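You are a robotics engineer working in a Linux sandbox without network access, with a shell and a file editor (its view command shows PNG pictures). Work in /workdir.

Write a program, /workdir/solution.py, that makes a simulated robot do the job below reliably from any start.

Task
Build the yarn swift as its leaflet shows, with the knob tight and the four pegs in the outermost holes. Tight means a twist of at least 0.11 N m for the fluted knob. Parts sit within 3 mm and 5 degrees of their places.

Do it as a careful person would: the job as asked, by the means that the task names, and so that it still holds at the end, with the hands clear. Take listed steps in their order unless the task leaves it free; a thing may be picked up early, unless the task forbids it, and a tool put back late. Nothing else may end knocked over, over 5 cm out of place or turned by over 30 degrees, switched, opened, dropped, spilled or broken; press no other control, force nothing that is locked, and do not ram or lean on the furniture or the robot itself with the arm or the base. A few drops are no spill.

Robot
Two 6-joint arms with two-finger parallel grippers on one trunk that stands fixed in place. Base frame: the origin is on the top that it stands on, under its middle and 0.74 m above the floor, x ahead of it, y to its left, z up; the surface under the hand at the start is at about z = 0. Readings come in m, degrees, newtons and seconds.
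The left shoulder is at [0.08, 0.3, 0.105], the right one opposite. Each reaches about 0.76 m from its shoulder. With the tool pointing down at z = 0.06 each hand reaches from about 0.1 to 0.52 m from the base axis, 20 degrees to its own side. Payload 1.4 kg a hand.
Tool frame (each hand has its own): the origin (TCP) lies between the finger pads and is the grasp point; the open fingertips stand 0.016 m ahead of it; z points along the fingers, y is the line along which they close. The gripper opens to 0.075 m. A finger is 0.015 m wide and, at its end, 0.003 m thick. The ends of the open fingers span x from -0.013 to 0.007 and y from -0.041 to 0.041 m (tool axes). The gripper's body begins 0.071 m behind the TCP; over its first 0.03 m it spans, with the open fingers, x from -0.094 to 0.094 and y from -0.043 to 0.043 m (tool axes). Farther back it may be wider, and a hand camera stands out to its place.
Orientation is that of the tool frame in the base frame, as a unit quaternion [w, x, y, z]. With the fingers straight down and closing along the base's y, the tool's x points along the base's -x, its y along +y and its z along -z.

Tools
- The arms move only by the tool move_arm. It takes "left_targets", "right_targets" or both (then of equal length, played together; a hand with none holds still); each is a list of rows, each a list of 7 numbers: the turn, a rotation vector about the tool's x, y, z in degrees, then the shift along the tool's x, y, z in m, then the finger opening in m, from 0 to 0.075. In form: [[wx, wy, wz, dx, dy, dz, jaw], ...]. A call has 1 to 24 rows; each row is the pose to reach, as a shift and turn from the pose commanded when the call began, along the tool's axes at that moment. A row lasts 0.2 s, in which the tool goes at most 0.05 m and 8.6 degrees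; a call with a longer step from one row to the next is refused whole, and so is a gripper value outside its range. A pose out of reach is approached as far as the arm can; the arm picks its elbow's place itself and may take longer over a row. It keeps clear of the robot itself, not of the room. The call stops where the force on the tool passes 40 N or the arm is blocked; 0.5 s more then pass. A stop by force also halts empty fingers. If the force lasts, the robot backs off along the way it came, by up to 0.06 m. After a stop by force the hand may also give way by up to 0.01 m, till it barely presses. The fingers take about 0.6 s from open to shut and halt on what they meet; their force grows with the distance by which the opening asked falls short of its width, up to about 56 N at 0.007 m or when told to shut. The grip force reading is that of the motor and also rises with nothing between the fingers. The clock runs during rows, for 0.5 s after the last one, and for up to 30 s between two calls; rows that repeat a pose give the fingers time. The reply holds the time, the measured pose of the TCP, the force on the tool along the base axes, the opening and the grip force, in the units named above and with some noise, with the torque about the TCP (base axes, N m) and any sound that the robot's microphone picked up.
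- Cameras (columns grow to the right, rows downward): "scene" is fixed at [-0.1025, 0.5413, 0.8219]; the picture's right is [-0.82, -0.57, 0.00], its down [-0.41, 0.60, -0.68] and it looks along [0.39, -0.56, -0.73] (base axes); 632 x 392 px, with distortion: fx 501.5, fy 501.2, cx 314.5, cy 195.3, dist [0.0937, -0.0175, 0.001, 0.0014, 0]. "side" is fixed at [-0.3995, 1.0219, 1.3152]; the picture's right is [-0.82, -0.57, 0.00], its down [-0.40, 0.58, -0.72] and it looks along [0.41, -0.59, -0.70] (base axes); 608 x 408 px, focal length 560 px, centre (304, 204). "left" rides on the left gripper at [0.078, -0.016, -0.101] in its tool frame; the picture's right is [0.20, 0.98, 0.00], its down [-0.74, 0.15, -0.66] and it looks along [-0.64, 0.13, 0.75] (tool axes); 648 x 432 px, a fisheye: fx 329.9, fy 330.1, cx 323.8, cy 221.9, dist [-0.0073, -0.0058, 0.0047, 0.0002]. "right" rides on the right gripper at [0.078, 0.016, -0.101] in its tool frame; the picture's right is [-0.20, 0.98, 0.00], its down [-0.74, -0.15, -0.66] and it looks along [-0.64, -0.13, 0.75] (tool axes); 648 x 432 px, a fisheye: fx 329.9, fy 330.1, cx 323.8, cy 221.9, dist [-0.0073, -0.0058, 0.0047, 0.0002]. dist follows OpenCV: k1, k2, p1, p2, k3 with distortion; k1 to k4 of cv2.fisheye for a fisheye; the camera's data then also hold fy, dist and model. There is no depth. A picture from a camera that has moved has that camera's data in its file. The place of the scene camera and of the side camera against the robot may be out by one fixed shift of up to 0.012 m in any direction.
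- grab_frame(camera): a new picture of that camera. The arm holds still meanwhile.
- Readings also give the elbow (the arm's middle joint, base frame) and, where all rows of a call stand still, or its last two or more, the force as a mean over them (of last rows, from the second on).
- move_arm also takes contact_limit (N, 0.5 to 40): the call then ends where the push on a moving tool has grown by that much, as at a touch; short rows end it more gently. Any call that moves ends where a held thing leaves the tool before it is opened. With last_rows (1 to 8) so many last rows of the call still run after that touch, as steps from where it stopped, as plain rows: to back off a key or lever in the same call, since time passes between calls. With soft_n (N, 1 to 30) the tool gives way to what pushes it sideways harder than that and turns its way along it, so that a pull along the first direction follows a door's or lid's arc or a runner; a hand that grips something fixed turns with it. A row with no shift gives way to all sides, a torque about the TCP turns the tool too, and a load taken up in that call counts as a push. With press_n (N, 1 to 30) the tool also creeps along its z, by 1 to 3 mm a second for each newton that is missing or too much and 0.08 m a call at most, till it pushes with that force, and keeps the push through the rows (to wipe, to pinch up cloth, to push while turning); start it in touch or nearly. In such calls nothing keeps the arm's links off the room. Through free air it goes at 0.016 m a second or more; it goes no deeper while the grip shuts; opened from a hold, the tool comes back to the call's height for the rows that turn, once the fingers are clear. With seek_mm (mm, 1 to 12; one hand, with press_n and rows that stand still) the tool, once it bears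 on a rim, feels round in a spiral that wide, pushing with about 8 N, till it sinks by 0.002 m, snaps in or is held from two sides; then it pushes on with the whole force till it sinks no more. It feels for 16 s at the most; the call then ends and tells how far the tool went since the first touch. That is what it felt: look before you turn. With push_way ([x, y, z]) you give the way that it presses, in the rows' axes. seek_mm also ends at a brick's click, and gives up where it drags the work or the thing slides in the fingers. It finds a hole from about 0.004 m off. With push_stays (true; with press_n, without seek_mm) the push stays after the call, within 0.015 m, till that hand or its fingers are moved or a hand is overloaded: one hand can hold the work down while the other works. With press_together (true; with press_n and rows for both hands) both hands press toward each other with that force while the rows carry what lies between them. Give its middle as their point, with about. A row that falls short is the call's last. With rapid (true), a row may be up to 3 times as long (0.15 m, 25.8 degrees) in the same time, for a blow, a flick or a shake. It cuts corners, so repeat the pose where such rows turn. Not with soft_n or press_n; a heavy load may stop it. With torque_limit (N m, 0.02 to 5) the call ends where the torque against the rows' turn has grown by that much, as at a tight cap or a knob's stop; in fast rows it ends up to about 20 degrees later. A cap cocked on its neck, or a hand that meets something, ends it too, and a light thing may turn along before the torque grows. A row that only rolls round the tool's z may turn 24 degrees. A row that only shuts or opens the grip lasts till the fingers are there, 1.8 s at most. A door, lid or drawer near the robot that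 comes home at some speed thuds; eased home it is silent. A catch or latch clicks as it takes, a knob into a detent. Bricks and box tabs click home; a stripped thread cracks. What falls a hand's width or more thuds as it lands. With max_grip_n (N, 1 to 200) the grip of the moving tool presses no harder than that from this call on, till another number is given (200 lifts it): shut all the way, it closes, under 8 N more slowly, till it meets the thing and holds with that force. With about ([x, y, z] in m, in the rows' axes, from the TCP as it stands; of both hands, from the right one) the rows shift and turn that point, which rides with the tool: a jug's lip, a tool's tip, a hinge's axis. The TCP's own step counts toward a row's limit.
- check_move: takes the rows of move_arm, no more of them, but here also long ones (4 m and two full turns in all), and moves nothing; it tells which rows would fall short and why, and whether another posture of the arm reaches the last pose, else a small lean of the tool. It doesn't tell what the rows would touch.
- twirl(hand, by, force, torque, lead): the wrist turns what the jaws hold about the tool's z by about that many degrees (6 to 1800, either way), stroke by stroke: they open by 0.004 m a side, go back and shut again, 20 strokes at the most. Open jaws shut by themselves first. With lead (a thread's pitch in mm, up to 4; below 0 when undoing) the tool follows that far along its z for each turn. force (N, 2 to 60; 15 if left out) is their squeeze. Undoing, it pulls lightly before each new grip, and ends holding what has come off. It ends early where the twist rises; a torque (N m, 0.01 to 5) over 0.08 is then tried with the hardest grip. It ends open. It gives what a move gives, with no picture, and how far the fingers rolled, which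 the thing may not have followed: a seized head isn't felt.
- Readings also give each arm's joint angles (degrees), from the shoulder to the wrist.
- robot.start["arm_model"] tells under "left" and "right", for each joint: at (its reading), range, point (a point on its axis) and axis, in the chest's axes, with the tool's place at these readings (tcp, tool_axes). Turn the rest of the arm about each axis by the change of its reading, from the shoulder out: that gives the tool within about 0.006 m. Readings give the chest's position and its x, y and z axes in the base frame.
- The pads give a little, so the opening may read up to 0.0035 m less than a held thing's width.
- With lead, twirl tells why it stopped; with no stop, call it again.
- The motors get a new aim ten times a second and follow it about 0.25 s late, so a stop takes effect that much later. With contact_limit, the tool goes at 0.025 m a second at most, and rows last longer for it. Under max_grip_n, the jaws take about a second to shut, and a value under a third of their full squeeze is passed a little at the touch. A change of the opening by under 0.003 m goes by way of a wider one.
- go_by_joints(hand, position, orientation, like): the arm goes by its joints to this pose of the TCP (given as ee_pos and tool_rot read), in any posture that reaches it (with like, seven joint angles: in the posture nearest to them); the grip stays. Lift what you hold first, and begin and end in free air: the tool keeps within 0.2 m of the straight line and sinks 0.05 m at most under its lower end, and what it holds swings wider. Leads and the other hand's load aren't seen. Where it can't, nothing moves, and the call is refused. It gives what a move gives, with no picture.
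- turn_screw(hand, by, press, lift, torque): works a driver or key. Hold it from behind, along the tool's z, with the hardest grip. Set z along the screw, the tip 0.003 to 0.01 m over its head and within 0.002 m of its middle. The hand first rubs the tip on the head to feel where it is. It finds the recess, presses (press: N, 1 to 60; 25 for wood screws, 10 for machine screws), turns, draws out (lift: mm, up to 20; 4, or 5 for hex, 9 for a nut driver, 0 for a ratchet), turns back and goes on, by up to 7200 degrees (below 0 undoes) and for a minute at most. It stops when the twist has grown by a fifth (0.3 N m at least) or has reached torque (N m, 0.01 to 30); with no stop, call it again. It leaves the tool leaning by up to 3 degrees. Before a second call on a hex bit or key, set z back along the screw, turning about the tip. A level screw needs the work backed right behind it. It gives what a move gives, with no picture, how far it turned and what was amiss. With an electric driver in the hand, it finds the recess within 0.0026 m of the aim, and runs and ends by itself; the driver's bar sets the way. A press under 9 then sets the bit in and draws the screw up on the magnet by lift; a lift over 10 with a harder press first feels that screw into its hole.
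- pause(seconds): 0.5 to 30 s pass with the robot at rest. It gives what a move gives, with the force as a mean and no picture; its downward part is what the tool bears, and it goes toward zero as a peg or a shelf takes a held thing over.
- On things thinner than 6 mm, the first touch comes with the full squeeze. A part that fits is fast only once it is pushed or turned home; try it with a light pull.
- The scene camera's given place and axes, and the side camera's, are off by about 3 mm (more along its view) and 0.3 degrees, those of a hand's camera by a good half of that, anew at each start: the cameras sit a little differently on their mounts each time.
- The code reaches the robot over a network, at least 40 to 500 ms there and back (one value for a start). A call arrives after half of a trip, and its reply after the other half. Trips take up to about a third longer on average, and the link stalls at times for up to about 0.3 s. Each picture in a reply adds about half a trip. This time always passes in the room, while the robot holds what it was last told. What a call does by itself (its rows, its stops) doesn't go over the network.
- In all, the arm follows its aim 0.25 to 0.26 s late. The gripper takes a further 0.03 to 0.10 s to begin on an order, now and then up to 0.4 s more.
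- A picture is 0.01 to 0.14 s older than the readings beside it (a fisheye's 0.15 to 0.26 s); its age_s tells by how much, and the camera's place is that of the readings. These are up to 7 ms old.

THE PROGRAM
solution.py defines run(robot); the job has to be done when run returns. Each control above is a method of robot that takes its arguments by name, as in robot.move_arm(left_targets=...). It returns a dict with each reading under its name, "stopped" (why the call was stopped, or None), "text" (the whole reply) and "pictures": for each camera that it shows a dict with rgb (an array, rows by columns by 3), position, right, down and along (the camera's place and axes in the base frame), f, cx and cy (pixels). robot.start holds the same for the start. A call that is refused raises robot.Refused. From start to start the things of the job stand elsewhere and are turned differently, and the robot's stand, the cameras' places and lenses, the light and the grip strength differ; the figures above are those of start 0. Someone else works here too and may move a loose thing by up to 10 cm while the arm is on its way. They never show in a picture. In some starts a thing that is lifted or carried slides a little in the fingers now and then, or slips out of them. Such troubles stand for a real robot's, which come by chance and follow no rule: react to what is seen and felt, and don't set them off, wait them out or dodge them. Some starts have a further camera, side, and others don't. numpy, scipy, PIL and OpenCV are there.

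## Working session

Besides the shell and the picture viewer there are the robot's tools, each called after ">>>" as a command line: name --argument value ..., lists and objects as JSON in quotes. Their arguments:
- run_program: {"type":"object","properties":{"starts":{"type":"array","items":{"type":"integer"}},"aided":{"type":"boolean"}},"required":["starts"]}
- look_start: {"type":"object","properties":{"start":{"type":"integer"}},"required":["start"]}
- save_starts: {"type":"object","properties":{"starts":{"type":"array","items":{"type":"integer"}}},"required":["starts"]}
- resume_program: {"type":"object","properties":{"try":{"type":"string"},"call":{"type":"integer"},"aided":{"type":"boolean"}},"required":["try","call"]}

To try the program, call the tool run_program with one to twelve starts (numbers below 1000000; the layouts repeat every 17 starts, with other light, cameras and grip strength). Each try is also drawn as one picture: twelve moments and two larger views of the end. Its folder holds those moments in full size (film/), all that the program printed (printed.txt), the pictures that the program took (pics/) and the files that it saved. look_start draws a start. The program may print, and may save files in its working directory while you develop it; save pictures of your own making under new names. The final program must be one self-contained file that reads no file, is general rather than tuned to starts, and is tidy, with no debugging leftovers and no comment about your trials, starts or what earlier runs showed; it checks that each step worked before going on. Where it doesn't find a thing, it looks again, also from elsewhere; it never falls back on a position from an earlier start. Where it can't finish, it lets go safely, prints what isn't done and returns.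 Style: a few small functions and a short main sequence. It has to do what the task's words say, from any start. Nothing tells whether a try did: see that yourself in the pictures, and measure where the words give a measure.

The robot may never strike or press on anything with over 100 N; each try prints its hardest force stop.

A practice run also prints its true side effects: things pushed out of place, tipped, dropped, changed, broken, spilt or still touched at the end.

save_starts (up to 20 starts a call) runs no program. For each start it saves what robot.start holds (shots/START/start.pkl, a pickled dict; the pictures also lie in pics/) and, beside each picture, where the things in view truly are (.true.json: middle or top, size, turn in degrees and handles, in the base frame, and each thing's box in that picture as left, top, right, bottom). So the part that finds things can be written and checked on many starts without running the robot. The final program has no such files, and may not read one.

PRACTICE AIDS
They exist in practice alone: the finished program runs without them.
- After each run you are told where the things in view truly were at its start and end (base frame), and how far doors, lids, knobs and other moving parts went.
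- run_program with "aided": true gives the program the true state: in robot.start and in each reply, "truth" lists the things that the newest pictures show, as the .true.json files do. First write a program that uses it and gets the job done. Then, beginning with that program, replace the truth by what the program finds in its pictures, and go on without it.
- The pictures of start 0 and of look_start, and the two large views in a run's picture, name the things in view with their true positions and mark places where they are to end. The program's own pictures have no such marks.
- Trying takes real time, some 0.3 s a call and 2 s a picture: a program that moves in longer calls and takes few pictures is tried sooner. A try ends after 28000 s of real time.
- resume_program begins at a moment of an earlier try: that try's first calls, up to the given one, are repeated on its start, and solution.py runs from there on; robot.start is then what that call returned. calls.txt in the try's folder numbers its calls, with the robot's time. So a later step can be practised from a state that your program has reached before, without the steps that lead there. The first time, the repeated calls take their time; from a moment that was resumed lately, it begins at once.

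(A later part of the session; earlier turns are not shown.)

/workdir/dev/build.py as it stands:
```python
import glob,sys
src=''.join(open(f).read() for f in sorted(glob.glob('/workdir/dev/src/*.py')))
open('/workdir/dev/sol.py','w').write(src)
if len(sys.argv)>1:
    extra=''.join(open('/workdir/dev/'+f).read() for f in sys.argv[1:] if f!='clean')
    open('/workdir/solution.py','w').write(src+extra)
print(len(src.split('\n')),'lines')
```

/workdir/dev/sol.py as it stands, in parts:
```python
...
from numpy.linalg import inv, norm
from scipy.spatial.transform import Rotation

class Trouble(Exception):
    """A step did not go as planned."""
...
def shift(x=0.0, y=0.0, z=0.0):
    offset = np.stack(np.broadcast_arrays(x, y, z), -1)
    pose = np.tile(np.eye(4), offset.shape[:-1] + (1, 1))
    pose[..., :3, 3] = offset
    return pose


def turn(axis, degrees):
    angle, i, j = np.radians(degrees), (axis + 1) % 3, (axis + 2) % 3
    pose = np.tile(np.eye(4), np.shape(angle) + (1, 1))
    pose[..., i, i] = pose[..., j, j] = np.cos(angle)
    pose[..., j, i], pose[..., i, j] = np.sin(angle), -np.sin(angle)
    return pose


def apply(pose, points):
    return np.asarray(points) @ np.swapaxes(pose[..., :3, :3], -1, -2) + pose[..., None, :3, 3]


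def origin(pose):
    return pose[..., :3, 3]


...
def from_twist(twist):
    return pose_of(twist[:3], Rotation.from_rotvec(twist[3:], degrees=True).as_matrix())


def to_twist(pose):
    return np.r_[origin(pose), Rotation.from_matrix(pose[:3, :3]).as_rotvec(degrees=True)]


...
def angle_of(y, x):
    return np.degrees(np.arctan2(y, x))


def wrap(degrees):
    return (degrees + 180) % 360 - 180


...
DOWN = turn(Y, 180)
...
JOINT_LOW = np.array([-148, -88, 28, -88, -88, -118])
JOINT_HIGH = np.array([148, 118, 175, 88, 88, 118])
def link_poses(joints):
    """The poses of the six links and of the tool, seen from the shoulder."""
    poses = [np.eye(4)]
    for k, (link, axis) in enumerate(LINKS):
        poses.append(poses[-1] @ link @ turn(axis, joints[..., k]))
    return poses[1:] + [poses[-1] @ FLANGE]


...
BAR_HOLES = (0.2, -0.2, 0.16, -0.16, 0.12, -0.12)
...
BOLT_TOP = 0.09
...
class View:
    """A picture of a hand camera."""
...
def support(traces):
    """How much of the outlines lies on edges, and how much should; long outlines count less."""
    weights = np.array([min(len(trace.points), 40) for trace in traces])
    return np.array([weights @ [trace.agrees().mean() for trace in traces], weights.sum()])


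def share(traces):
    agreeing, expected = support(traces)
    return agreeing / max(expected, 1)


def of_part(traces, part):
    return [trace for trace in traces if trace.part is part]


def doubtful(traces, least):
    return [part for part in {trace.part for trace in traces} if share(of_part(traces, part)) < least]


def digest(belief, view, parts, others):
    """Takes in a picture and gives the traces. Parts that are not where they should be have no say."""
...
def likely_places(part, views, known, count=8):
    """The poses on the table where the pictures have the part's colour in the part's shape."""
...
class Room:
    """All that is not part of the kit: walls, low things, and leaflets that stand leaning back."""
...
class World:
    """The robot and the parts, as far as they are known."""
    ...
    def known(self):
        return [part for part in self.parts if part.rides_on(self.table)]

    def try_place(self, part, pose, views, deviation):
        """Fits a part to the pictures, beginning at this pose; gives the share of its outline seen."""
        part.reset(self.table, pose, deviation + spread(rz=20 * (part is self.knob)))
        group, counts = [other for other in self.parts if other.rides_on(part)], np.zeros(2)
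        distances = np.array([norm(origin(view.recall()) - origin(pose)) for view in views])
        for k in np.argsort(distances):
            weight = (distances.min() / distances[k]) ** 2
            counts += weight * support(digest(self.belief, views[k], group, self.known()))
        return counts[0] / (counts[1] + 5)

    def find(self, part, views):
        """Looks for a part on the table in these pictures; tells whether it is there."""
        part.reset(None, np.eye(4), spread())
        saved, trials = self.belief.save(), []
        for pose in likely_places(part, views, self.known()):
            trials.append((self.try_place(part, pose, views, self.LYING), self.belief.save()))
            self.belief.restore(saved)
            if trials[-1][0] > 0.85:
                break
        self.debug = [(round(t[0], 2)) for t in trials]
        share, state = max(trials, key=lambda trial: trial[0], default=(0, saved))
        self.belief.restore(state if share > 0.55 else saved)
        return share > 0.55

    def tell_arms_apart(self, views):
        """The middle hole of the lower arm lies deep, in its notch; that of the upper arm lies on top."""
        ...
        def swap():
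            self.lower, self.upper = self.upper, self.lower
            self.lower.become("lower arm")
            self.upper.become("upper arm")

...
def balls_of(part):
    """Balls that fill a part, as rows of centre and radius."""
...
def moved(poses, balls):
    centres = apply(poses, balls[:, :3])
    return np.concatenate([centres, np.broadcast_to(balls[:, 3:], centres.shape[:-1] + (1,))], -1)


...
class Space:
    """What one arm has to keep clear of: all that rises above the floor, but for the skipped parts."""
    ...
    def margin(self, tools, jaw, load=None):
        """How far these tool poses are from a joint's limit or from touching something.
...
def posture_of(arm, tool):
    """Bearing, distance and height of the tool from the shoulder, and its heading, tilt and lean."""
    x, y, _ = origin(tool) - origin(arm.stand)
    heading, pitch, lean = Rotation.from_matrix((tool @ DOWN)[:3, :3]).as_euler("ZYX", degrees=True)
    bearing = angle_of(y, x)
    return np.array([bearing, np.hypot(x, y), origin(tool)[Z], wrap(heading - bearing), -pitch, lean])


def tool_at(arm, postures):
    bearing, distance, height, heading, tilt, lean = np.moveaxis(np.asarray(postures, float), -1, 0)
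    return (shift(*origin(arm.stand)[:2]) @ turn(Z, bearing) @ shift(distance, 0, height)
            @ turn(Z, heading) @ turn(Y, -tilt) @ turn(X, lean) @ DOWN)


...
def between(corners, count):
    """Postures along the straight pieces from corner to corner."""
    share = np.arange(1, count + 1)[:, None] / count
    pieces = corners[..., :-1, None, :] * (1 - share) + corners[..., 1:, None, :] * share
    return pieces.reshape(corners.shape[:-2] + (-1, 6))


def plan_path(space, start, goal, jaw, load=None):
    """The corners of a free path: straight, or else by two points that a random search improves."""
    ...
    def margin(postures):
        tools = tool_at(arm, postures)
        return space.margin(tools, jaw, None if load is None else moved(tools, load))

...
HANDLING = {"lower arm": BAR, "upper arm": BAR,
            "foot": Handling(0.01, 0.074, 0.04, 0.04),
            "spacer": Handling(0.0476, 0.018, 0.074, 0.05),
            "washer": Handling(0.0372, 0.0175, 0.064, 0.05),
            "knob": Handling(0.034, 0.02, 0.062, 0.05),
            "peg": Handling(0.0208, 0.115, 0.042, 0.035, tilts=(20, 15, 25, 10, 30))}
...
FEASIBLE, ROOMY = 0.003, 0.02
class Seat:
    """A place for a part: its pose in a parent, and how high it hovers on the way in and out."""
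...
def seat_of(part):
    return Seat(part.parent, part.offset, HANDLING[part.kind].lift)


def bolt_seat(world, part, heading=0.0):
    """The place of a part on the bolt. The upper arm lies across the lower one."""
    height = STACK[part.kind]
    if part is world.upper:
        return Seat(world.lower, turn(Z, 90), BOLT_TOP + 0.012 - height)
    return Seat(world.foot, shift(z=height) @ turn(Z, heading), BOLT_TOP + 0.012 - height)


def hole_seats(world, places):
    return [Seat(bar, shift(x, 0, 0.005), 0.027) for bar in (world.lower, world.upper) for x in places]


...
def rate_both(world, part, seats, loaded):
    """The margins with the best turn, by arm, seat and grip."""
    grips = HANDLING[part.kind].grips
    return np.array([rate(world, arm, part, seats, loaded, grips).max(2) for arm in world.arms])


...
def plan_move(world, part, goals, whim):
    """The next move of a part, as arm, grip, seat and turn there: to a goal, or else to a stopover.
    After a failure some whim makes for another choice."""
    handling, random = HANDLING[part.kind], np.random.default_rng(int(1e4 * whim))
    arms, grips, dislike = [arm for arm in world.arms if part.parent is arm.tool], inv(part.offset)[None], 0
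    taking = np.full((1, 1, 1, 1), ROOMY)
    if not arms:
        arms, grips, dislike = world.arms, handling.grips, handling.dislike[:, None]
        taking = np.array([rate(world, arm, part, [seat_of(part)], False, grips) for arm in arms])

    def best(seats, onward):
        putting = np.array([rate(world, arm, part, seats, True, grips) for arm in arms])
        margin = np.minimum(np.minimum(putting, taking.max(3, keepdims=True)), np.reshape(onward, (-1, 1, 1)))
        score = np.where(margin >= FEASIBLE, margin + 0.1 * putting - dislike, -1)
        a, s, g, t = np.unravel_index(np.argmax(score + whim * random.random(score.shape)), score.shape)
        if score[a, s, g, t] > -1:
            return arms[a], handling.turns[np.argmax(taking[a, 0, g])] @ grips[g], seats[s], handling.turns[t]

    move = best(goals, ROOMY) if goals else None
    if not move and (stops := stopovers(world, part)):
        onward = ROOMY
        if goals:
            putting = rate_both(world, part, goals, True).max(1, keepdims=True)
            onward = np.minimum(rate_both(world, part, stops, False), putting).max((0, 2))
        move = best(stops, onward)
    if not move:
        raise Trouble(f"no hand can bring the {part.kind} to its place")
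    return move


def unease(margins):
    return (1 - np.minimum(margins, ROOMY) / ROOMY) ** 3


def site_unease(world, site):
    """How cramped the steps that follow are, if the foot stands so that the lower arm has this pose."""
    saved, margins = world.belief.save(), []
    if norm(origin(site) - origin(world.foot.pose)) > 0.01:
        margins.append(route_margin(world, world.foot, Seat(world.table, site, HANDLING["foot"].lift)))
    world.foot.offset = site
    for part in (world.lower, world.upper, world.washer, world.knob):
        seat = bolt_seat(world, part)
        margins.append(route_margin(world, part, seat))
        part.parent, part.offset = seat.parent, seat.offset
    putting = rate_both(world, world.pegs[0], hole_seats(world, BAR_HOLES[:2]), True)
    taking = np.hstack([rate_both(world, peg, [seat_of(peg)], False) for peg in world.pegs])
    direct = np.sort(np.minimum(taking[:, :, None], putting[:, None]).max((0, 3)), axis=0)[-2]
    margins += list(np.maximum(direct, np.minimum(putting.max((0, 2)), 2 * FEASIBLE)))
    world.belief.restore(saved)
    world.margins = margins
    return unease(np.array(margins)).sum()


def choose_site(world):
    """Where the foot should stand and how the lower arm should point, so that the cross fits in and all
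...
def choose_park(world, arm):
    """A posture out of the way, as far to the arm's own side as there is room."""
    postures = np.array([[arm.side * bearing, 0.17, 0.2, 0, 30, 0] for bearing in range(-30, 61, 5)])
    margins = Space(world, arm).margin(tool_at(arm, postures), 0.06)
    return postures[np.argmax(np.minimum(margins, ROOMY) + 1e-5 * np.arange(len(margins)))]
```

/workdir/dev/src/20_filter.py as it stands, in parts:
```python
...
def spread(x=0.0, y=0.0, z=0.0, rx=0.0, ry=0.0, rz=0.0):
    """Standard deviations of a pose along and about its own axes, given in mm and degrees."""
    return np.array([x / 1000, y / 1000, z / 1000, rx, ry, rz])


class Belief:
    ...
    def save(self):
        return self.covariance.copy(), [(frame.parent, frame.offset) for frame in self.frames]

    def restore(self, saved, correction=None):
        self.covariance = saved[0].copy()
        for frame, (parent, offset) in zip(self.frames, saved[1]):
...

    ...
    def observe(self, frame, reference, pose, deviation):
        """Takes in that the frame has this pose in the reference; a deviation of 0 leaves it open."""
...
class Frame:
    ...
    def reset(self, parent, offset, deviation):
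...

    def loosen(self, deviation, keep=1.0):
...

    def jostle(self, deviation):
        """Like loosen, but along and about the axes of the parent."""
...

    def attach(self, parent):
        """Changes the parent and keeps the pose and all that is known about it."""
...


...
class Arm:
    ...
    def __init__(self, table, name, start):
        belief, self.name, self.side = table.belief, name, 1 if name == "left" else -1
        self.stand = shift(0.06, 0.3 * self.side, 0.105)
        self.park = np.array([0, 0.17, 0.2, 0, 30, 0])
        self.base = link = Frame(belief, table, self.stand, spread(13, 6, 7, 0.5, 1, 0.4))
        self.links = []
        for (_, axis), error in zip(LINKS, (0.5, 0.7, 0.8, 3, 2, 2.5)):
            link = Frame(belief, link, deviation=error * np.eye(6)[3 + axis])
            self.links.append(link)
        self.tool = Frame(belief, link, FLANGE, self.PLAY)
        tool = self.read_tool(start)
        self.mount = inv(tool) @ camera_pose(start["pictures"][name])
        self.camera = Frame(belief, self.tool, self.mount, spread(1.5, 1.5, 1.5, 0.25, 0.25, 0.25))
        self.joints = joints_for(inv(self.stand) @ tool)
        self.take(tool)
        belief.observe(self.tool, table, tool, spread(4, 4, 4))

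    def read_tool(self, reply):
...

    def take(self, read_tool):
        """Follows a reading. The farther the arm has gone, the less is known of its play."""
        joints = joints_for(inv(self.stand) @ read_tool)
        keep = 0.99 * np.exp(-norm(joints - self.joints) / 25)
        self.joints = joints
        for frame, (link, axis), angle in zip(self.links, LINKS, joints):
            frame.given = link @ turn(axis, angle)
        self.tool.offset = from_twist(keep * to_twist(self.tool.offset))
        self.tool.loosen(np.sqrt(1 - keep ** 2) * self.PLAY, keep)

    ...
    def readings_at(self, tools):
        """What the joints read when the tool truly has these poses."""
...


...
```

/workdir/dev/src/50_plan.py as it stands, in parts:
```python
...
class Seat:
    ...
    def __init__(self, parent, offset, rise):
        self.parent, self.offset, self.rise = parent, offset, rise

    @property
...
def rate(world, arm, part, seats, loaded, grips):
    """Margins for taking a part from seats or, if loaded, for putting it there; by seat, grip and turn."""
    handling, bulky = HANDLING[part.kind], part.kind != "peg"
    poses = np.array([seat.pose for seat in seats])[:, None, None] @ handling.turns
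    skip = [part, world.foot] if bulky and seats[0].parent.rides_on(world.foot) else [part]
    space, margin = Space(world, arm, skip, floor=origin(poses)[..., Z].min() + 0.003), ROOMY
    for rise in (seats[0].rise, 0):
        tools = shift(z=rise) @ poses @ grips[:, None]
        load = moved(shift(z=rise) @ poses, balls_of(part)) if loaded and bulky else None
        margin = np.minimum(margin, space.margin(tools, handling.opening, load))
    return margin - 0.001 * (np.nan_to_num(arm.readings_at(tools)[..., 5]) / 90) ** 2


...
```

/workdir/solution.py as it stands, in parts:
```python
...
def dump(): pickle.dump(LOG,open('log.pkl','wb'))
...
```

```bash
cd /workdir/dev; cat > src/60_motion.py <<'EOF'


# ---------------------------------------------------------------- moving an arm

class Hand:
    """Moves one arm. Goals are true poses of the tool; the commands make up for its errors and its lag."""

    def __init__(self, robot, world, arm):
        self.robot, self.world, self.arm = robot, world, arm
        self.command, self.bias = arm.joints, np.zeros(6)
        self.jaw = self.width = 0.075
        self.table_tone, self.parked = None, False

    @property
    def pose(self):
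        return self.arm.tool.pose

    @property
    def load(self):
        return next((part for part in self.world.parts if part.parent is self.arm.tool), None)

    def send(self, joints, **options):
        """One call with a row for each set of joint angles. Gives the reason if it ended early."""
        steps = inv(link_poses(self.command)[-1]) @ link_poses(joints)[-1]
        rows = [[*np.roll(to_twist(step), 3).tolist(), self.jaw] for step in steps]
        reply = self.robot.move_arm(**{self.arm.name + "_targets": rows}, **options)
        self.arm.note(self.arm.read_tool(reply))
        self.width, self.parked = reply[self.arm.name + "_gripper_width"], False
        stopped = reply["stopped"] or next((key for key in reply if "out of reach" in key), None)
        self.command = self.arm.joints if stopped else joints[-1]
        return stopped

    def follow(self, tools, pace=1.0, **options):
        """Goes through poses that lie close together. Gives the reason if it ended early."""
        aims = self.arm.readings_at(tools) + self.bias
        if np.isnan(aims).any():
            raise Trouble(f"a pose is out of the {self.arm.name} arm's reach")
        joints = np.vstack([self.command, np.clip(aims, JOINT_LOW - 1, JOINT_HIGH + 1)])
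        poses = link_poses(joints)[-1]
        steps = np.array([to_twist(step) for step in inv(poses[:-1]) @ poses[1:]])
        effort = np.maximum(norm(steps[:, :3], axis=1) / 0.035, norm(steps[:, 3:], axis=1) / 7) / pace
        gone = np.r_[0, np.cumsum(effort + 1e-9)]
        stops = np.r_[np.linspace(0, gone[-1], int(gone[-1]) + 2)[1:], gone[-1], gone[-1]]
        rows = np.stack([np.interp(stops, gone, angles) for angles in joints.T], 1)
        for call in np.array_split(rows, (len(rows) + 23) // 24):
            if stopped := self.send(call, **options):
                return stopped

    def pass_by(self, postures, pace=1.0):
        corners = np.vstack([posture_of(self.arm, self.pose), postures])
        if stopped := self.follow(tool_at(self.arm, between(corners, 20)), pace):
            raise Trouble(f"the {self.arm.name} arm was stopped: {stopped}")

    def glide(self, goal, pace=0.4):
        self.pass_by(posture_of(self.arm, goal), pace)

    def settle(self, goal, tolerance=0.001, tip=(0, 0, 0)):
        """Goes straight to a pose and works off the lag till the tip, a point that rides with the tool, is there."""
        for _ in range(5):
            self.glide(goal)
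            if norm(apply(self.pose, [tip]) - apply(goal, [tip])) < tolerance:
                break
            self.bias = np.clip(self.bias + 0.8 * (self.arm.readings_at(goal) - self.arm.joints), -3, 3)

    def travel(self, goal, jaw=None):
        """Goes to a pose by a free path."""
        part, load = self.load, None
        if part is None:
            self.jaw, self.bias = self.jaw if jaw is None else jaw, np.zeros(6)
        else:
            load = moved(part.offset, balls_of(part))
        space = Space(self.world, self.arm, [part] if part else [])
        self.pass_by(plan_path(space, self.pose, goal, self.width if part else self.jaw, load), 0.6 if part else 1)

    def park(self):
        if not self.parked:
            self.arm.park = choose_park(self.world, self.arm)
            self.travel(tool_at(self.arm, self.arm.park))
            self.parked = True

    def set_jaw(self, jaw):
        self.jaw = jaw
        self.send(np.tile(self.command, (3, 1)))

    def snap(self):
        picture = self.robot.grab_frame(camera=self.arm.name)["pictures"][self.arm.name]
        view = View(self.arm, picture, self.width, self.table_tone)
        self.table_tone = view.table
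        self.arm.note(view.read_tool)
        return view

    def sees(self, *parts):
        """Takes in a picture, and tells whether these parts are about where they were thought to be."""
        self.view = self.snap()
        traces = digest(self.world.belief, self.view, self.world.known(), self.world.known())
        return not set(parts) & set(doubtful(traces, 0.45))


# ---------------------------------------------------------------- looking for the parts

HOME = np.array([0, 0.17, 0.21, 0, 20, 0])
SURVEY = np.array([[-5, 0.17, 0.21, -15, 20, 0], [-30, 0.17, 0.168, 15, 3, 0], [-55, 0.17, 0.21, 15, 20, 0],
                   [-80, 0.17, 0.168, -15, 3, 0], [0, 0.17, 0.168, 15, 3, 0], [0, 0.17, 0.21, 45, 20, 0]])


def mirrored(arm, postures):
    return postures * [arm.side, 1, 1, arm.side, 1, arm.side]


def survey(world, hands):
    """Draws both hands up and in, looks over the table with each, and finds the parts and the walls."""
    for hand in hands:
        bearing, distance = posture_of(hand.arm, hand.pose)[:2]
        hand.jaw = 0.0
        hand.pass_by([[bearing, distance - 0.04, 0.19, 0, 20, 0], HOME + [bearing, 0, 0, 0, 0, 0], HOME])
    views = []
    for hand in hands:
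        for posture in mirrored(hand.arm, SURVEY):
            hand.pass_by(posture)
            views.append(hand.snap())
        hand.pass_by(HOME)
    missing = [part for part in world.parts[:7] if not world.find(part, views)]
    for part in missing:
        world.map_room(views)
        search(world, hands, part, views, origin(world.foot.pose))
    world.tell_arms_apart(views)
    world.map_room(views)


def ready(hands, arm):
    """The hand of this arm, after the other one has made way."""
    for hand in hands:
        if hand.arm is not arm:
            hand.park()
    return next(hand for hand in hands if hand.arm is arm)


def search(world, hands, part, views, place):
    """Takes further pictures, first of this place and then all around, till the part is found."""
    near_first = sorted(hands, key=lambda hand: norm(origin(hand.arm.stand) - place))
    for arm in [hand.arm for hand in hands if hand.load] or [hand.arm for hand in near_first]:
        bearing, distance = posture_of(arm, shift(*place))[:2]
        near = [[bearing + aside, np.clip(distance - 0.1, 0.17, 0.36), 0.17, 0, 12, 0] for aside in (0, 25, -25)]
        around = [[bearing, 0.25, 0.2, 0, 20, 0] for bearing in (0, -35, 35, -70, 70)]
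        for tool in tool_at(arm, near + around):
            hand = ready(hands, arm)
            if Space(world, arm, [hand.load] if hand.load else []).margin(tool[None], hand.width)[0] > 0.01:
                hand.travel(tool)
                hand.sees()
                views.append(hand.view)
                if world.find(part, views):
                    return
    raise Trouble(f"the {part.kind} is not to be found")
EOF
cat > src/70_job.py <<'EOF'


# ---------------------------------------------------------------- taking and putting

SLIP = spread(1, 1, 0.7, 1, 1.5, 1)


def support_of(world, part):
    """The thing on the table that a part lies in or on, or else the part itself."""
    return part if part.parent is world.table else support_of(world, part.parent)


def expect_play(world, part):
    """Allows for what a thing on the table and the cross on the foot may have moved since the last look."""
    base = support_of(world, part)
    base.loosen(spread(2, 2, 0, 0, 0, 1))
    if base is world.foot and world.lower.parent is world.foot:
        world.lower.loosen(spread(0.2, 0.2, 0.1, 0.5, 0.5, 2))


def watch(world, hands, hand, part):
    """Looks at a part that should lie still. If it is gone, finds it anew and gives up the step."""
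    base = support_of(world, part)
    expect_play(world, part)
    if not hand.sees(base):
        views, place = [hand.view], origin(base.pose)
        if not world.find(base, views):
            search(world, hands, base, views, place)
        if len(views) > 1 or norm(origin(base.pose) - place) > 0.005:
            raise Trouble(f"the {base.kind} has been moved")


def pick(world, hands, hand, part, grip):
    handling = HANDLING[part.kind]
    hand.travel(shift(z=handling.lift) @ part.pose @ grip, handling.opening)
    for height in (0.025, 0):
        watch(world, hands, hand, part)
        hand.settle(shift(z=height) @ part.pose @ grip, 0.001 + height / 20)
    hand.set_jaw(0.0)
    if abs(hand.width + 0.001 - handling.width) > 0.003:
        raise Trouble(f"the grip on the {part.kind} is {1000 * hand.width:.0f} mm wide")
    raised = shift(z=handling.lift) @ hand.pose
    part.attach(hand.arm.tool)
    part.jostle(SLIP)
    hand.settle(raised, 0.003)
    inspect_grip(hand)


def inspect_grip(hand):
    """Sees how the part lies in the fingers."""
    part = hand.load
    for slip in (0.5, 5):
        if abs(hand.width + 0.001 - HANDLING[part.kind].width) > 0.004:
            break
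        part.jostle(slip * SLIP)
        if hand.sees(part):
            return
    raise Trouble(f"the {part.kind} does not lie well in the hand")


def put(world, hands, hand, part, seat, spin):
    def tool(height):
        return shift(z=height) @ seat.pose @ spin @ inv(part.offset)

    def height():
        return origin(inv(seat.pose) @ part.pose)[Z]

    hand.travel(tool(seat.rise))
    entry = seat.rise - 0.012
    if seat.parent is not world.table:
        for above in (0.012, 0.004):
            part.jostle(SLIP)
            watch(world, hands, hand, seat.parent)
            hand.settle(tool(entry + above), 0.0005 + above / 20, origin(part.offset))
        inspect_grip(hand)
        hand.settle(tool(entry + 0.004), 0.0005, origin(part.offset))
    for aim in (max(entry - 0.008, 0), -PRESS.get(part.kind, 0.003)):
        hand.glide(tool(aim), 0.2)
        if height() > max(aim, 0) + 0.005:
            hand.glide(tool(seat.rise))
            raise Trouble(f"the {part.kind} does not go down")
    hand.glide(tool(0))
    raised = shift(z=HANDLING[part.kind].lift) @ hand.pose
    hand.set_jaw(HANDLING[part.kind].opening)
    part.attach(seat.parent)
    hand.glide(raised)
    check_seat(world, hand, part, seat, spin)


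PRESS = {"upper arm": 0.009}


def check_seat(world, hand, part, seat, spin):
    """Sees that a part which was let go sits in its place."""
    on_table = seat.parent is world.table
    part.reset(seat.parent, seat.offset @ spin, world.LYING if on_table else spread(0.5, 0.5, 3, 1.5, 1.5, 3))
    seen = hand.sees(part)
    miss = to_twist(inv(seat.offset @ spin) @ part.offset)
    if not seen or abs(miss[Z]) > 0.003 or norm(miss[3:5]) > 4.5:
        raise Trouble(f"the {part.kind} does not sit in its place")
    if not on_table:
        world.belief.observe(part, seat.parent, seat.offset @ spin, spread(0.3, 0.3, 0.3, 0.5, 0.5))


def recover(world, hands, hand, part):
    """After a failed step: an empty hand opens and rises, and a part that was dropped is looked for."""
    if hand.load is part and hand.width > HANDLING[part.kind].width - 0.005:
        return
    dropped, place = hand.load is part, origin(part.pose)
    if dropped:
        part.reset(None, np.eye(4), spread())
    hand.set_jaw(HANDLING[part.kind].opening)
    if origin(hand.pose)[Z] < 0.065:
        hand.glide(shift(z=0.07 - origin(hand.pose)[Z]) @ hand.pose)
    if dropped:
        search(world, hands, part, [], place)


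def bring(world, hands, part, goals):
    """Takes a part to one of these seats, by way of a stopover if need be."""
    failures = 0
    for _ in range(14):
        arm, grip, seat, spin = plan_move(world, part, goals, 0.002 * failures)
        hand = ready(hands, arm)
        try:
            if hand.load is not part:
                pick(world, hands, hand, part, grip)
            else:
                put(world, hands, hand, part, seat, spin)
                if seat in goals:
                    return
        except Trouble as trouble:
            print(f"{trouble}; trying again")
            failures += 1
            recover(world, hands, hand, part)
    raise Trouble(f"the {part.kind} could not be put in its place")


# ---------------------------------------------------------------- the steps of the leaflet

def lay_lower_arm(world, hands):
    site = choose_site(world)
    if norm(origin(site) - origin(world.foot.pose)) > 0.01:
        bring(world, hands, world.foot, [Seat(world.table, site, HANDLING["foot"].lift)])
    bring(world, hands, world.lower, [bolt_seat(world, world.lower, heading_of(site))])


def stack(world, hands, part):
    bring(world, hands, part, [bolt_seat(world, part)])


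def plan_stroke(world):
    """The arm, the grip and the headings of the longest roomy stroke that turns the knob clockwise."""
    headings, best = np.arange(360, -360, -5), (0,)
    for arm in world.arms:
        space = Space(world, arm, [world.foot], floor=0.07)
        for tilt in (5, 10, 0, 15, 20, 25):
            grip = shift(z=0.1) @ turn(Y, -tilt) @ DOWN
            tools = shift(*origin(world.foot.pose)) @ turn(Z, headings) @ grip
            margins = np.minimum(space.margin(tools, 0.06), space.margin(shift(z=0.03) @ tools, 0.06))
            for degrees in (180, 120, 60):
                windows = np.lib.stride_tricks.sliding_window_view(margins, degrees // 5 + 1).min(1)
                score = min(windows.max(), 0.012) * (1 + degrees / 180)
                if score > best[0]:
                    best = score, arm, grip, headings[np.argmax(windows):][:degrees // 5 + 1]
    if best[0] < FEASIBLE:
        raise Trouble("no hand can turn the knob")
    return best[1:]


def tighten_knob(world, hands):
    """Turns the knob down stroke by stroke, till the soft wrist lags by what a firm twist takes."""
    arm, grip, headings = plan_stroke(world)
    hand, knob = ready(hands, arm), world.knob

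    def stroke(headings):
        return shift(*origin(knob.pose)[:2]) @ turn(Z, headings) @ grip

    hand.travel(shift(z=0.03) @ stroke(headings[0]), 0.058)
    for _ in range(3600 // (headings[0] - headings[-1])):
        watch(world, hands, hand, knob)
        hand.settle(stroke(headings[0]))
        hand.set_jaw(0.0)
        if abs(hand.width - 0.0345) > 0.004:
            raise Trouble("the knob is not in the hand")
        begin = heading_of(hand.pose @ inv(grip))
        stopped = hand.follow(stroke(headings), 0.6, torque_limit=0.2)
        reached = headings[0] - (headings[0] + 10 - heading_of(hand.pose @ inv(grip))) % 360 + 10
        if stopped:
            hand.follow(stroke([reached - 5]), 0.3)
        twist = (hand.command - hand.bias - arm.joints)[5] / WRIST_GIVE
        hand.set_jaw(0.058)
        turned = -((begin + 10 - heading_of(hand.pose @ inv(grip))) % 360 - 10)
        knob.offset = knob.offset @ turn(Z, turned) @ shift(z=0.00125 * turned / 360)
        knob.loosen(spread(0.1, 0.1, 0.5, 0, 0, 10))
        if abs(twist) > 0.3:
            hand.glide(shift(z=0.03) @ hand.pose)
            return
        hand.follow(stroke(headings[headings > reached][::-1]))
    raise Trouble("the knob does not get tight")


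WRIST_GIVE = 5.7  # degrees for each N m


def set_pegs(world, hands):
    """Fills the outermost holes, sharing out the pegs so that the moves are roomy."""
    holes, pegs = hole_seats(world, BAR_HOLES[:2]), list(world.pegs)
    while pegs:
        taking = np.hstack([rate_both(world, peg, [seat_of(peg)], False) for peg in pegs])
        putting = rate_both(world, pegs[0], holes, True)
        direct = np.minimum(taking[:, :, None], putting[:, None]).max((0, 3))
        rows, columns = linear_sum_assignment(unease(np.maximum(direct, 0)))
        k = np.argmax(direct[rows, columns])
        bring(world, hands, pegs.pop(rows[k]), [holes.pop(columns[k])])


def let_go(world, hands):
    """Puts down what a hand still holds and takes both hands away."""
    for hand in hands:
        try:
            if part := hand.load:
                put(world, hands, hand, part, *plan_move(world, part, [], 0)[2:])
            hand.park()
        except Trouble as trouble:
            print(f"The {hand.arm.name} hand is not clear: {trouble}.")


def run(robot):
    world = World(robot.start)
    hands = [Hand(robot, world, arm) for arm in world.arms]
    steps = {"finding the parts": lambda: survey(world, hands),
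             "the spacer": lambda: stack(world, hands, world.spacer),
             "the lower arm": lambda: lay_lower_arm(world, hands),
             "the upper arm": lambda: stack(world, hands, world.upper),
             "the washer": lambda: stack(world, hands, world.washer),
             "the knob": lambda: stack(world, hands, world.knob),
             "tightening the knob": lambda: tighten_knob(world, hands),
             "the pegs": lambda: set_pegs(world, hands)}
    try:
        for name in list(steps):
            steps[name]()
            del steps[name]
        print("The yarn swift is built.")
    except (Trouble, robot.Refused) as trouble:
        print(f"Stopped, because {trouble}. Not done: {', '.join(steps)}.")
    let_go(world, hands)
EOF
python - <<'EOF'
p='src/10_geometry.py'; s=open(p).read()
s=s.replace("from scipy.spatial.transform","from scipy.optimize import linear_sum_assignment\nfrom scipy.spatial.transform")
s=s.replace('''def wrap(degrees):''','''def heading_of(pose):
    return angle_of(pose[Y, X], pose[X, X])


def wrap(degrees):''')
open(p,'w').write(s)
p='src/20_filter.py'; s=open(p).read()
s=s.replace('''        self.take(tool)
''','''        self.note(tool)
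''')
s=s.replace('''    def take(self, read_tool):
        """Follows a reading.''','''    def note(self, read_tool):
        self.latest = read_tool
        self.take(read_tool)

    def take(self, read_tool):
        """Follows a reading.''')
open(p,'w').write(s)
p='src/40_search.py'; s=open(p).read()
s=s.replace('''        part.reset(None, np.eye(4), spread())
        saved, trials = self.belief.save(), []
        for pose in likely_places(part, views, self.known()):
            trials.append((self.try_place(part, pose, views, self.LYING), self.belief.save()))
''','''        before = self.belief.save()
        part.reset(None, np.eye(4), spread())
        saved, trials = self.belief.save(), []
        for pose in likely_places(part, views, self.known()):
            trials.append((self.try_place(part, pose, views, self.LYING), self.belief.save()))
''')
s=s.replace('''default=(0, saved))
        self.belief.restore(state if share > 0.55 else saved)
''','''default=(0, saved))
        self.belief.restore(state if share > 0.55 else before)
        self.return_to_now()
''')
s=s.replace('''    def try_place(''','''    def return_to_now(self):
        for arm in self.arms:
            arm.take(arm.latest)

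    def map_room(self, views):
        self.room = Room(views, self.known(), origin(self.foot.pose))
        self.return_to_now()

    def try_place(''')
s=s.replace('''            swap()
''','''            swap()
        self.return_to_now()
''')
open(p,'w').write(s)
p='src/50_plan.py'; s=open(p).read()
s=s.replace("shift(z=height) @ turn(Z, heading), BOLT_TOP + 0.012 - height)","shift(z=height) @ turn(Z, heading - heading_of(world.foot.pose)),\n                BOLT_TOP + 0.012 - height)")
s=s.replace("        seat = bolt_seat(world, part)\n","        seat = bolt_seat(world, part, heading_of(site))\n")
s=s.replace("margin >= FEASIBLE, margin","margin >= least, margin").replace("taking = np.full((1, 1, 1, 1), ROOMY)\n","taking, least = np.full((1, 1, 1, 1), ROOMY), 0 if arms else FEASIBLE\n")
open(p,'w').write(s)
EOF
python build.py
cat > t_dry.py <<'EOF'
"""kinematic dry run: no pictures, perfect execution"""
import sys; sys.path.insert(0,'/workdir/dev')
from off import *
import sol
class Mock:
    class Refused(Exception): pass
    def __init__(s,W): s.W=W; s.cmd={a.name:a.latest for a in W.arms}; s.calls=0; s.rows=0; s.start=None; s.turns=0
    def move_arm(s,left_targets=None,right_targets=None,**kw):
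        n='left' if left_targets else 'right'; rows=left_targets or right_targets; assert len(rows)<=24
        P=[np.eye(4)]+[from_twist(np.roll(r[:6],3)) for r in rows]
        for a,b in zip(P,P[1:]):
            t=to_twist(inv(a)@b); assert norm(t[:3])<=0.05 and norm(t[3:])<=8.6,t
        T=s.cmd[n]=s.cmd[n]@P[-1]; s.calls+=1; s.rows+=len(rows); q=Rotation.from_matrix(T[:3,:3]).as_quat()
        w=rows[-1][6]; arm=[a for a in s.W.arms if a.name==n][0]
        if w==0:
            held=[p for p in s.W.parts if p.parent is arm.tool]
            p=held[0] if held else min([p for p in s.W.parts if p.kind in HANDLING],key=lambda p:min(norm(origin(p.pose@HANDLING[p.kind].turns[:,None]@HANDLING[p.kind].grips)-origin(arm.tool.pose),axis=-1).ravel()))
            w=HANDLING[p.kind].width-0.0005
        return {n+'_ee_pos':origin(T),n+'_tool_rot':[q[3],*q[:3]],n+'_gripper_width':w,'stopped':None}
def dry(W,verbose=True):
    R=Mock(W); hands=[]
    for a in W.arms:
        a.park=np.array([0,0.17,0.2,0,30,0]); a.note(a.stand@link_poses(a.readings_at(tool_at(a,HOME)))[-1]); R.cmd[a.name]=a.latest; hands.append(Hand(R,W,a))
    sol.Hand.sees=lambda self,*p:True
    log=[]; op=sol.plan_path
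    def pp(space,start,goal,jaw,load=None):
        t=time.time()
        try: c=op(space,start,goal,jaw,load)
        except Trouble: log.append('NOPATH(%.0fs)'%(time.time()-t)); raise
        if len(c)>1:
            tools=tool_at(space.arm,between(np.vstack([posture_of(space.arm,start),c]),30)); m=space.margin(tools,jaw,None if load is None else moved(tools,load))
            log.append('%s%d%s'%('L' if load is not None else 'e',1000*m[10:-10].min(),'(%.0fs)'%(time.time()-t) if time.time()-t>2 else ''))
        return c
    sol.plan_path=pp; opick=sol.pick
    def pk(world,hands,hand,part,grip): log.append('| '+hand.arm.name[0].upper()+':'+part.kind[:3]); return opick(world,hands,hand,part,grip)
    sol.pick=pk; t0=time.time(); ok=True
    try:
        stack(W,hands,W.spacer); lay_lower_arm(W,hands)
        for p in (W.upper,W.washer,W.knob): stack(W,hands,p)
        arm,grip,h=plan_stroke(W); log.append('| stroke %s %d tilt %d'%(arm.name[0],h[0]-h[-1],np.degrees(np.arccos(-grip[2,2]))))
        set_pegs(W,hands); let_go(W,hands)
    except Trouble as e: log.append('FAILED '+str(e)); ok=False
    sol.plan_path=op; sol.pick=opick
    return ok,' '.join(log)+' calls %d rows %d t %.0f'%(R.calls,R.rows,time.time()-t0)
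if __name__=='__main__':
    for s in eval(sys.argv[1]):
        print(s,dry(pickle.load(open(f'/tmp/w{s}.pkl','rb')))[1],flush=True)
EOF
export OMP_NUM_THREADS=1 OPENBLAS_NUM_THREADS=1; python t_dry.py "range(0,9)" > /tmp/a.txt 2>&1 & python t_dry.py "range(9,17)" > /tmp/b.txt 2>&1; wait; cat /tmp/a.txt /tmp/b.txt | cut -c1-420 | uniq -c | head -70
```

```text
1517 lines
      1 Traceback (most recent call last):
      1   File "/workdir/dev/t_dry.py", line 47, in <module>
      1     print(s,dry(pickle.load(open(f'/tmp/w{s}.pkl','rb')))[1],flush=True)
      1             ~~~^^^^^^^^^^^^^^^^^^^^^^^^^^^^^^^^^^^^^^^^^^
      1   File "/workdir/dev/t_dry.py", line 21, in dry
      1     R=Mock(W); hands=[]
      1   File "/workdir/dev/t_dry.py", line 7, in __init__
      1     def __init__(s,W): s.W=W; s.cmd={a.name:a.latest for a in W.arms}; s.calls=0; s.rows=0; s.start=None; s.turns=0
      1                                             ^^^^^^^^
      1 AttributeError: 'Arm' object has no attribute 'latest'
      1 Traceback (most recent call last):
      1   File "/workdir/dev/t_dry.py", line 47, in <module>
      1     print(s,dry(pickle.load(open(f'/tmp/w{s}.pkl','rb')))[1],flush=True)
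      1             ~~~^^^^^^^^^^^^^^^^^^^^^^^^^^^^^^^^^^^^^^^^^^
      1   File "/workdir/dev/t_dry.py", line 21, in dry
      1     R=Mock(W); hands=[]
      1   File "/workdir/dev/t_dry.py", line 7, in __init__
      1     def __init__(s,W): s.W=W; s.cmd={a.name:a.latest for a in W.arms}; s.calls=0; s.rows=0; s.start=None; s.turns=0
      1                                             ^^^^^^^^
      1 AttributeError: 'Arm' object has no attribute 'latest'
```

```bash
cd /workdir/dev; sed -i 's/s.cmd={a.name:a.latest for a in W.arms}/s.cmd={}/' t_dry.py
export OMP_NUM_THREADS=1 OPENBLAS_NUM_THREADS=1; timeout 570 python t_dry.py "range(0,9)" > /tmp/a.txt 2>&1 & timeout 570 python t_dry.py "range(9,17)" > /tmp/b.txt 2>&1; wait; cat /tmp/a.txt /tmp/b.txt | cut -c1-420 | uniq -c | head -70
```

```text
      1 0 e25 | R:spa L25 e25 | L:low L20 e25 | R:upp L25 | R:was e23 L23 | R:kno e20 L25 | stroke r 180 tilt 4 | R:peg e23 L25 | R:peg e25 L20 e25 | L:peg e25 L25 e23 | R:peg e25 L25 e24 calls 140 rows 965 t 12
      1 1 e25 | R:spa L25 | R:foo | R:low e23 L18 | R:upp L25 | R:was e24 L25 | R:kno e23 L25 | stroke r 180 tilt 4 | R:peg e25 L21 | R:peg e23 L20 | R:peg e25 L25 | R:peg L22 e21 calls 144 rows 897 t 20
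      1 2 e20 | R:spa L25 | R:foo e25 | L:low L25 | R:upp L21 | R:was e23 L25 | R:kno e21 L19 | stroke r 180 tilt 4 | L:peg e24 L22 | L:peg e20 L25 e25 | R:peg e25 L20 | R:peg e25 L21 e24 calls 149 rows 936 t 33
      1 3 e24 | L:spa e20 L25 e25 | R:foo e25 e25 | L:low L22 | R:upp L25 | L:was e25 L25 | L:kno e25 L22 | stroke l 120 tilt 25 | L:peg e25 L24 | L:peg e25 L25 | L:peg e25 L25 e25 | R:peg L22 e25 calls 150 rows 1007 t 18
      1 a pose is out of the right arm's reach; trying again
      1 4 | L:spa L25 | L:low e22 L25 | L:upp e25 L25 | L:was e25 L23 e25 | R:kno L25 e21 | L:kno | stroke l 180 tilt 4 | L:peg e24 L21 | L:peg e20 L20 | L:peg e23 L23 | L:peg e25 L20 e25 calls 150 rows 937 t 14
     13 the left arm finds no free path; trying again
      1 5 e16 | R:spa L25 | R:foo e25 | L:low e20 NOPATH(15s) NOPATH(17s) NOPATH(18s) NOPATH(17s) NOPATH(19s) NOPATH(22s) NOPATH(18s) NOPATH(18s) NOPATH(17s) NOPATH(17s) NOPATH(17s) NOPATH(17s) NOPATH(17s) FAILED the lower arm could not be put in its place calls 32 rows 195 t 235
      1 6 e25 | L:spa L25 e25 | R:foo e25 e25 | L:low L22 e25 | R:upp L23 | R:was e25 L25 | L:kno e22 L25 | stroke l 120 tilt 25 | L:peg e25 L24 | L:peg e23 L19 | L:peg e25 L22 | L:peg e25 L24 e25 | R:peg e21 L21 calls 160 rows 1055 t 34
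      1 7 e25 | R:spa L25 e22 | L:low e25 L25(2s) e25 | R:upp L21(2s) | R:was e25 L25 | R:kno L25 | stroke l 180 tilt 4 | L:peg e25 L17 | L:peg e25 L25 | L:peg e25 L25 e25 | R:peg e25 L25 e24 calls 138 rows 906 t 36
      1 8 e25 | R:spa L25 e23 | L:low L21 e25 | R:upp L23 | R:was e22 L25 | R:kno e25 L25 | stroke r 180 tilt 4 | L:peg e25 L23 | L:peg e25 L24 e25 | R:peg e25 L25 | R:peg e22 L25 e24 calls 137 rows 875 t 14
      1 9 | L:spa L25 | L:foo | L:low e23 L19 | L:upp e25 L25 | L:was e25 L25 | L:kno L25 | stroke l 180 tilt 4 | L:peg e25 L25 | L:peg e25 L22 | L:peg e20 L20 | L:peg e25 L20 e21 calls 143 rows 836 t 14
      1 10 e23 | R:spa L25 | R:foo e25 | L:low L20 e23 | R:upp L25 | L:was e23 L25 e21 | R:kno L25 | stroke l 120 tilt 25 | L:peg e25 L22 | L:peg e25 L25 | L:peg L25 | L:peg e20 L22 e19 | R:peg e25 L21 e25 calls 162 rows 1036 t 31
      1 11 e21 | R:spa L25 | R:foo e25 | L:low L25 e25 | R:upp L22 | R:was e25 L22 | R:kno e20 L25 | stroke l 180 tilt 4 | L:peg e25 L24 | L:peg e24 L25 | L:peg e25 L21 | L:peg e25 L21 e25 calls 151 rows 997 t 22
      1 12 e25 | R:spa L23 | R:foo e25 | L:low L20 e24 | R:upp L25 | R:was e22 L25 | R:kno e25 L22 | stroke r 180 tilt 4 | L:peg e25 L25 | L:peg e25 L20 | L:peg e25 L25 e25 | R:peg L25 e25 calls 151 rows 970 t 31
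      1 13 e25 | R:spa L25 | R:foo | R:low e23 L25 | R:upp e25 L25 | R:was e25 L25 | R:kno e25 L25 | stroke r 180 tilt 4 | R:peg e25 L20 | R:peg e25 L21 | R:peg e21 L22 | R:peg e24 L25 e25 calls 143 rows 861 t 34
      1 14 e20 | R:spa L25 | R:low e25 L24 | R:upp e25 L25 | R:was e25 L23 | R:kno e25 L25 | stroke r 180 tilt 4 | R:peg e25 L22 e25 | L:peg e25 L25 e25 | R:peg e19 L17 e25 | L:peg e25 L25 e25 calls 138 rows 908 t 16
      1 15 | L:spa L25 | L:low e24 L25(2s) | R:upp L25 | L:was e22 L25 | L:kno e25 L24 | stroke l 180 tilt 4 | L:peg e25 L21 | L:peg e21 L24 | L:peg e25 L25 | L:peg e21 L19 e20 calls 134 rows 854 t 13
      1 16 e25 | R:spa L25 | R:foo e25 | L:low L24 e24 | R:upp L22 | R:was e21 L21 | R:kno e20 L23 | stroke r 180 tilt 4 e25 | L:peg e25 L22 e25 | R:peg e25 L24 e25 | L:peg e24 L25 e25 | R:peg e25 L22 e25 calls 156 rows 1075 t 25
```

```bash
cd /workdir/dev; python - <<'EOF'
p='src/50_plan.py'; s=open(p).read()
s=s.replace('''        self.parent, self.offset, self.rise = parent, offset, rise
''','''        self.parent, self.offset, self.rise, self.retreat = parent, offset, rise, max(rise, 0.032)
''')
s=s.replace("for rise in (seats[0].rise, 0):","for rise in (seats[0].retreat, 0):")
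open(p,'w').write(s)
p='src/70_job.py'; s=open(p).read()
s=s.replace('''    raised = shift(z=HANDLING[part.kind].lift) @ hand.pose
    hand.set_jaw(HANDLING''','''    raised = shift(z=seat.retreat) @ tool(0)
    hand.set_jaw(HANDLING''')
s=s.replace("    raised = shift(z=handling.lift) @ hand.pose\n","    raised = shift(z=handling.lift) @ part.pose @ grip\n")
open(p,'w').write(s)
EOF
cat > hook.py <<'EOF'


# ================================================================ development hook
import pickle as _pickle, time as _time, traceback as _tb, inspect as _inspect
_KIND={'swift foot':'foot','thick spacer':'spacer','nylon washer':'washer','lower swift arm':'lower arm','upper swift arm':'upper arm','swift peg':'peg','fluted knob':'knob','peg block':'block'}
_MID={'foot':0.045,'spacer':0.011,'washer':0.004,'lower arm':0.01,'upper arm':0.01,'peg':0.0627,'knob':0.013,'block':0.012}
class _Rec:
    def __init__(s,robot):
        s.robot,s.start,s.Refused,s.log,s.n,s.last,s.truth=robot,robot.start,robot.Refused,[],0,robot.start,None
        s.f=open('trace.txt','w')
    def _do(s,name,kw):
        r=getattr(s.robot,name)(**kw); s.n+=1
        s.log.append((name,kw,{k:({c:{a:b for a,b in p.items() if a!='rgb'} for c,p in v.items()} if k=='pictures' else v) for k,v in r.items()}))
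        if name=='move_arm': s.last=r
        else: s.truth=r.get('truth')
        return r
    def move_arm(s,**kw): return s._do('move_arm',kw)
    def grab_frame(s,**kw): return s._do('grab_frame',kw)
    def say(s,*a): print('%3d %5.0f'%(s.n,s.last['time_s']),*a,file=s.f,flush=True)
_v=lambda x,k=1000,f='%.1f':'['+' '.join(f%(k*a) for a in np.ravel(x))+']'
def _where(): return '>'.join([f.function for f in _inspect.stack(0)[2:9] if f.function in('survey','search','watch','pick','put','inspect_grip','check_seat','recover','tighten_knob','park','travel','settle','set_jaw')][::-1])
_send,_sees,_digest,_run,_pick,_put,_find=Hand.send,Hand.sees,digest,run,pick,put,World.find
def _send2(h,joints,**o):
    r=_send(h,joints,**o); R=h.robot; n=h.arm.name; L=R.last
    extra=[l for l in L['text'].split('\n') if any(w in l for w in ('leant','sound','heard','reach','thud','click','crack'))]
    R.say(n[0],_where(),len(joints),'tcp',_v(origin(h.pose)),'lag',_v(joints[-1]-h.arm.joints,1),'miss',_v(origin(link_poses(h.arm.joints)[-1])-origin(link_poses(joints[-1]-h.bias)[-1])),'w %.1f'%(1000*h.width),*(['tq',_v(L[n+'_wrist_torque'],1,'%.2f')] if 'tighten' in _where() else []),r or '',*extra)
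    return r
def _digest2(*a):
    global _T
    _T=_digest(*a); return _T
def _errors(h,parts):
    out=[]
    for p in parts:
        c=apply(p.pose,[[0,0,_MID[p.kind]]])[0]; T=[t for t in h.robot.truth or [] if _KIND.get(t['name'])==p.kind]
        if T:
            t=min(T,key=lambda t:norm(c-t['centre'])); out.append('%s err %s tilt %.1f/%s'%(p.kind,_v(c-t['centre']),np.degrees(np.arccos(min(1,p.pose[2,2]))),t.get('tilt'))+(' yaw %.1f'%(wrap(2*(heading_of(p.pose)-t['yaw']))/2) if 'arm' in p.kind else ''))
    return out
def _sees2(h,*parts):
    r=_sees(h,*parts); W=h.world
    sh=' '.join('%s%s%d/%d'%(p.kind[:3],'*' if p is h.load else '',100*share(of_part(_T,p)),support(of_part(_T,p))[1]) for p in W.parts if of_part(_T,p))
    h.robot.say('  LOOK',_where(),'ok' if r else 'NOT SEEN',sh,*_errors(h,list(dict.fromkeys(list(parts)+([h.load] if h.load else [])+([W.lower] if W.lower.parent is W.foot and W.foot in parts else [])))))
    return r
def _pick2(world,hands,hand,part,grip):
    hand.robot.say('=== PICK',part.kind,hand.arm.name,_v(origin(part.pose)),'posture',_v(posture_of(hand.arm,part.pose@grip),1,'%.2f')); return _pick(world,hands,hand,part,grip)
def _put2(world,hands,hand,part,seat,spin):
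    hand.robot.say('=== PUT',part.kind,hand.arm.name,_v(origin(seat.pose)),'posture',_v(posture_of(hand.arm,seat.pose@spin@inv(part.offset)),1,'%.2f')); return _put(world,hands,hand,part,seat,spin)
def _find2(W,part,views):
    r=_find(W,part,views); _R.say('  FIND',part.kind,r,len(views),_v(W.debug,1,'%.2f'),_v(origin(part.pose))); return r
Hand.send,Hand.sees,digest,pick,put,World.find=_send2,_sees2,_digest2,_pick2,_put2,_find2
def run(robot):
    global _R
    _R=_Rec(robot); t0=_time.time()
    try: _run(_R)
    except Exception: print(_tb.format_exc()[-900:])
    st={k:({c:dict(p) for c,p in v.items()} if k=='pictures' else v) for k,v in robot.start.items()}
    _pickle.dump((st,_R.log),open('log.pkl','wb'))
    print('calls',_R.n,'sim %.0f'%_R.last['time_s'],'real %.0f'%(_time.time()-t0))
EOF
python build.py hook.py; mkdir -p versions; cp ../solution.py versions/v01.py
```

```text
1517 lines
```

>>> run_program --starts '[48]' --aided true

```text
start 48: the program ran to its end; ended at 568 s after 327 calls; force stops 0; side effects: swift washer is still touched; picture: runs/019_start48/film.png
truly, at the start (base frame, m): swift foot middle [0.327, -0.169, 0.045], turned -79.0 degrees; thick spacer middle [0.175, -0.193, 0.011], turned 64.0 degrees; nylon washer middle [0.446, -0.333, 0.004], turned -169.0 degrees; lower swift arm middle [0.357, 0.14, 0.01], turned -1.0 degrees; upper swift arm middle [0.435, -0.492, 0.01], turned -168.0 degrees; swift peg middle [0.119, 0.002, 0.072], turned -100.0 degrees; swift peg middle [0.163, -0.006, 0.072], turned -100.0 degrees; swift peg middle [0.207, -0.014, 0.072], turned -100.0 degrees; swift peg middle [0.251, -0.022, 0.072], turned -100.0 degrees; fluted knob middle [0.332, -0.328, 0.013],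 turned 163.0 degrees; tulip bloom middle [0.35, 0.3, 0.02], turned -90.0 degrees; tulip bloom middle [0.4, 0.375, 0.02], turned -90.0 degrees; tulip bloom middle [0.3, 0.375, 0.02], turned -90.0 degrees; tulip bloom middle [0.25, 0.3, 0.02], turned -90.0 degrees; tulip bloom middle [0.2, 0.375, 0.02], turned -90.0 degrees; leaflet middle [0.603, -0.17, 0.133], turned -90.0 degrees
truly, at the end (base frame, m): swift foot middle [0.303, -0.143, 0.045], turned -78.0 degrees; thick spacer middle [0.304, -0.142, 0.037], turned 96.0 degrees; nylon washer middle [0.2, -0.404, 0.044], turned -102.0 degrees; lower swift arm middle [0.303, -0.142, 0.058], turned 54.0 degrees; upper swift arm middle [0.303, -0.142, 0.058], turned 144.0 degrees; swift peg middle [0.119, 0.002, 0.072], turned -100.0 degrees; swift peg middle [0.163, -0.006, 0.072], turned -100.0 degrees; swift peg middle [0.207, -0.014, 0.072], turned -100.0 degrees; swift peg middle [0.251, -0.022, 0.072], turned -100.0 degrees; fluted knob middle [0.332, -0.328, 0.013], turned 163.0 degrees; tulip bloom middle [0.2, 0.375, 0.02], turned -90.0 degrees; soil pad middle [0.195, 0.6, 0.026], turned -90.0 degrees; tulip bloom middle [0.3, 0.375, 0.02], turned -90.0 degrees; tulip bloom middle [0.25, 0.3, 0.02], turned -90.0 degrees; clay planter middle [0.32, 0.6, 0.023], turned -90.0 degrees; tulip bloom middle [0.35, 0.3, 0.02], turned -90.0 degrees
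the lower arm does not go down; trying again
the washer does not lie well in the hand; trying again
the washer does not lie well in the hand; trying again
the washer does not go down; trying again
the foot has been moved; trying again
the washer does not go down; trying again
the washer does not go down; trying again
the washer does not go down; trying again
the washer does not go down; trying again
the washer does not lie well in the hand; trying again
the washer does not lie well in the hand; trying again
the washer does not lie well in the hand; trying again
the washer does not go down; trying again
the washer does not lie well in the hand; trying again
the washer does not lie well in the hand; trying again
Stopped, because the washer could not be put in its place. Not done: the washer, the knob, tightening the knob, the pegs.
The right hand is not clear: the washer does not go down.
calls 327 sim 568 real 1175
```

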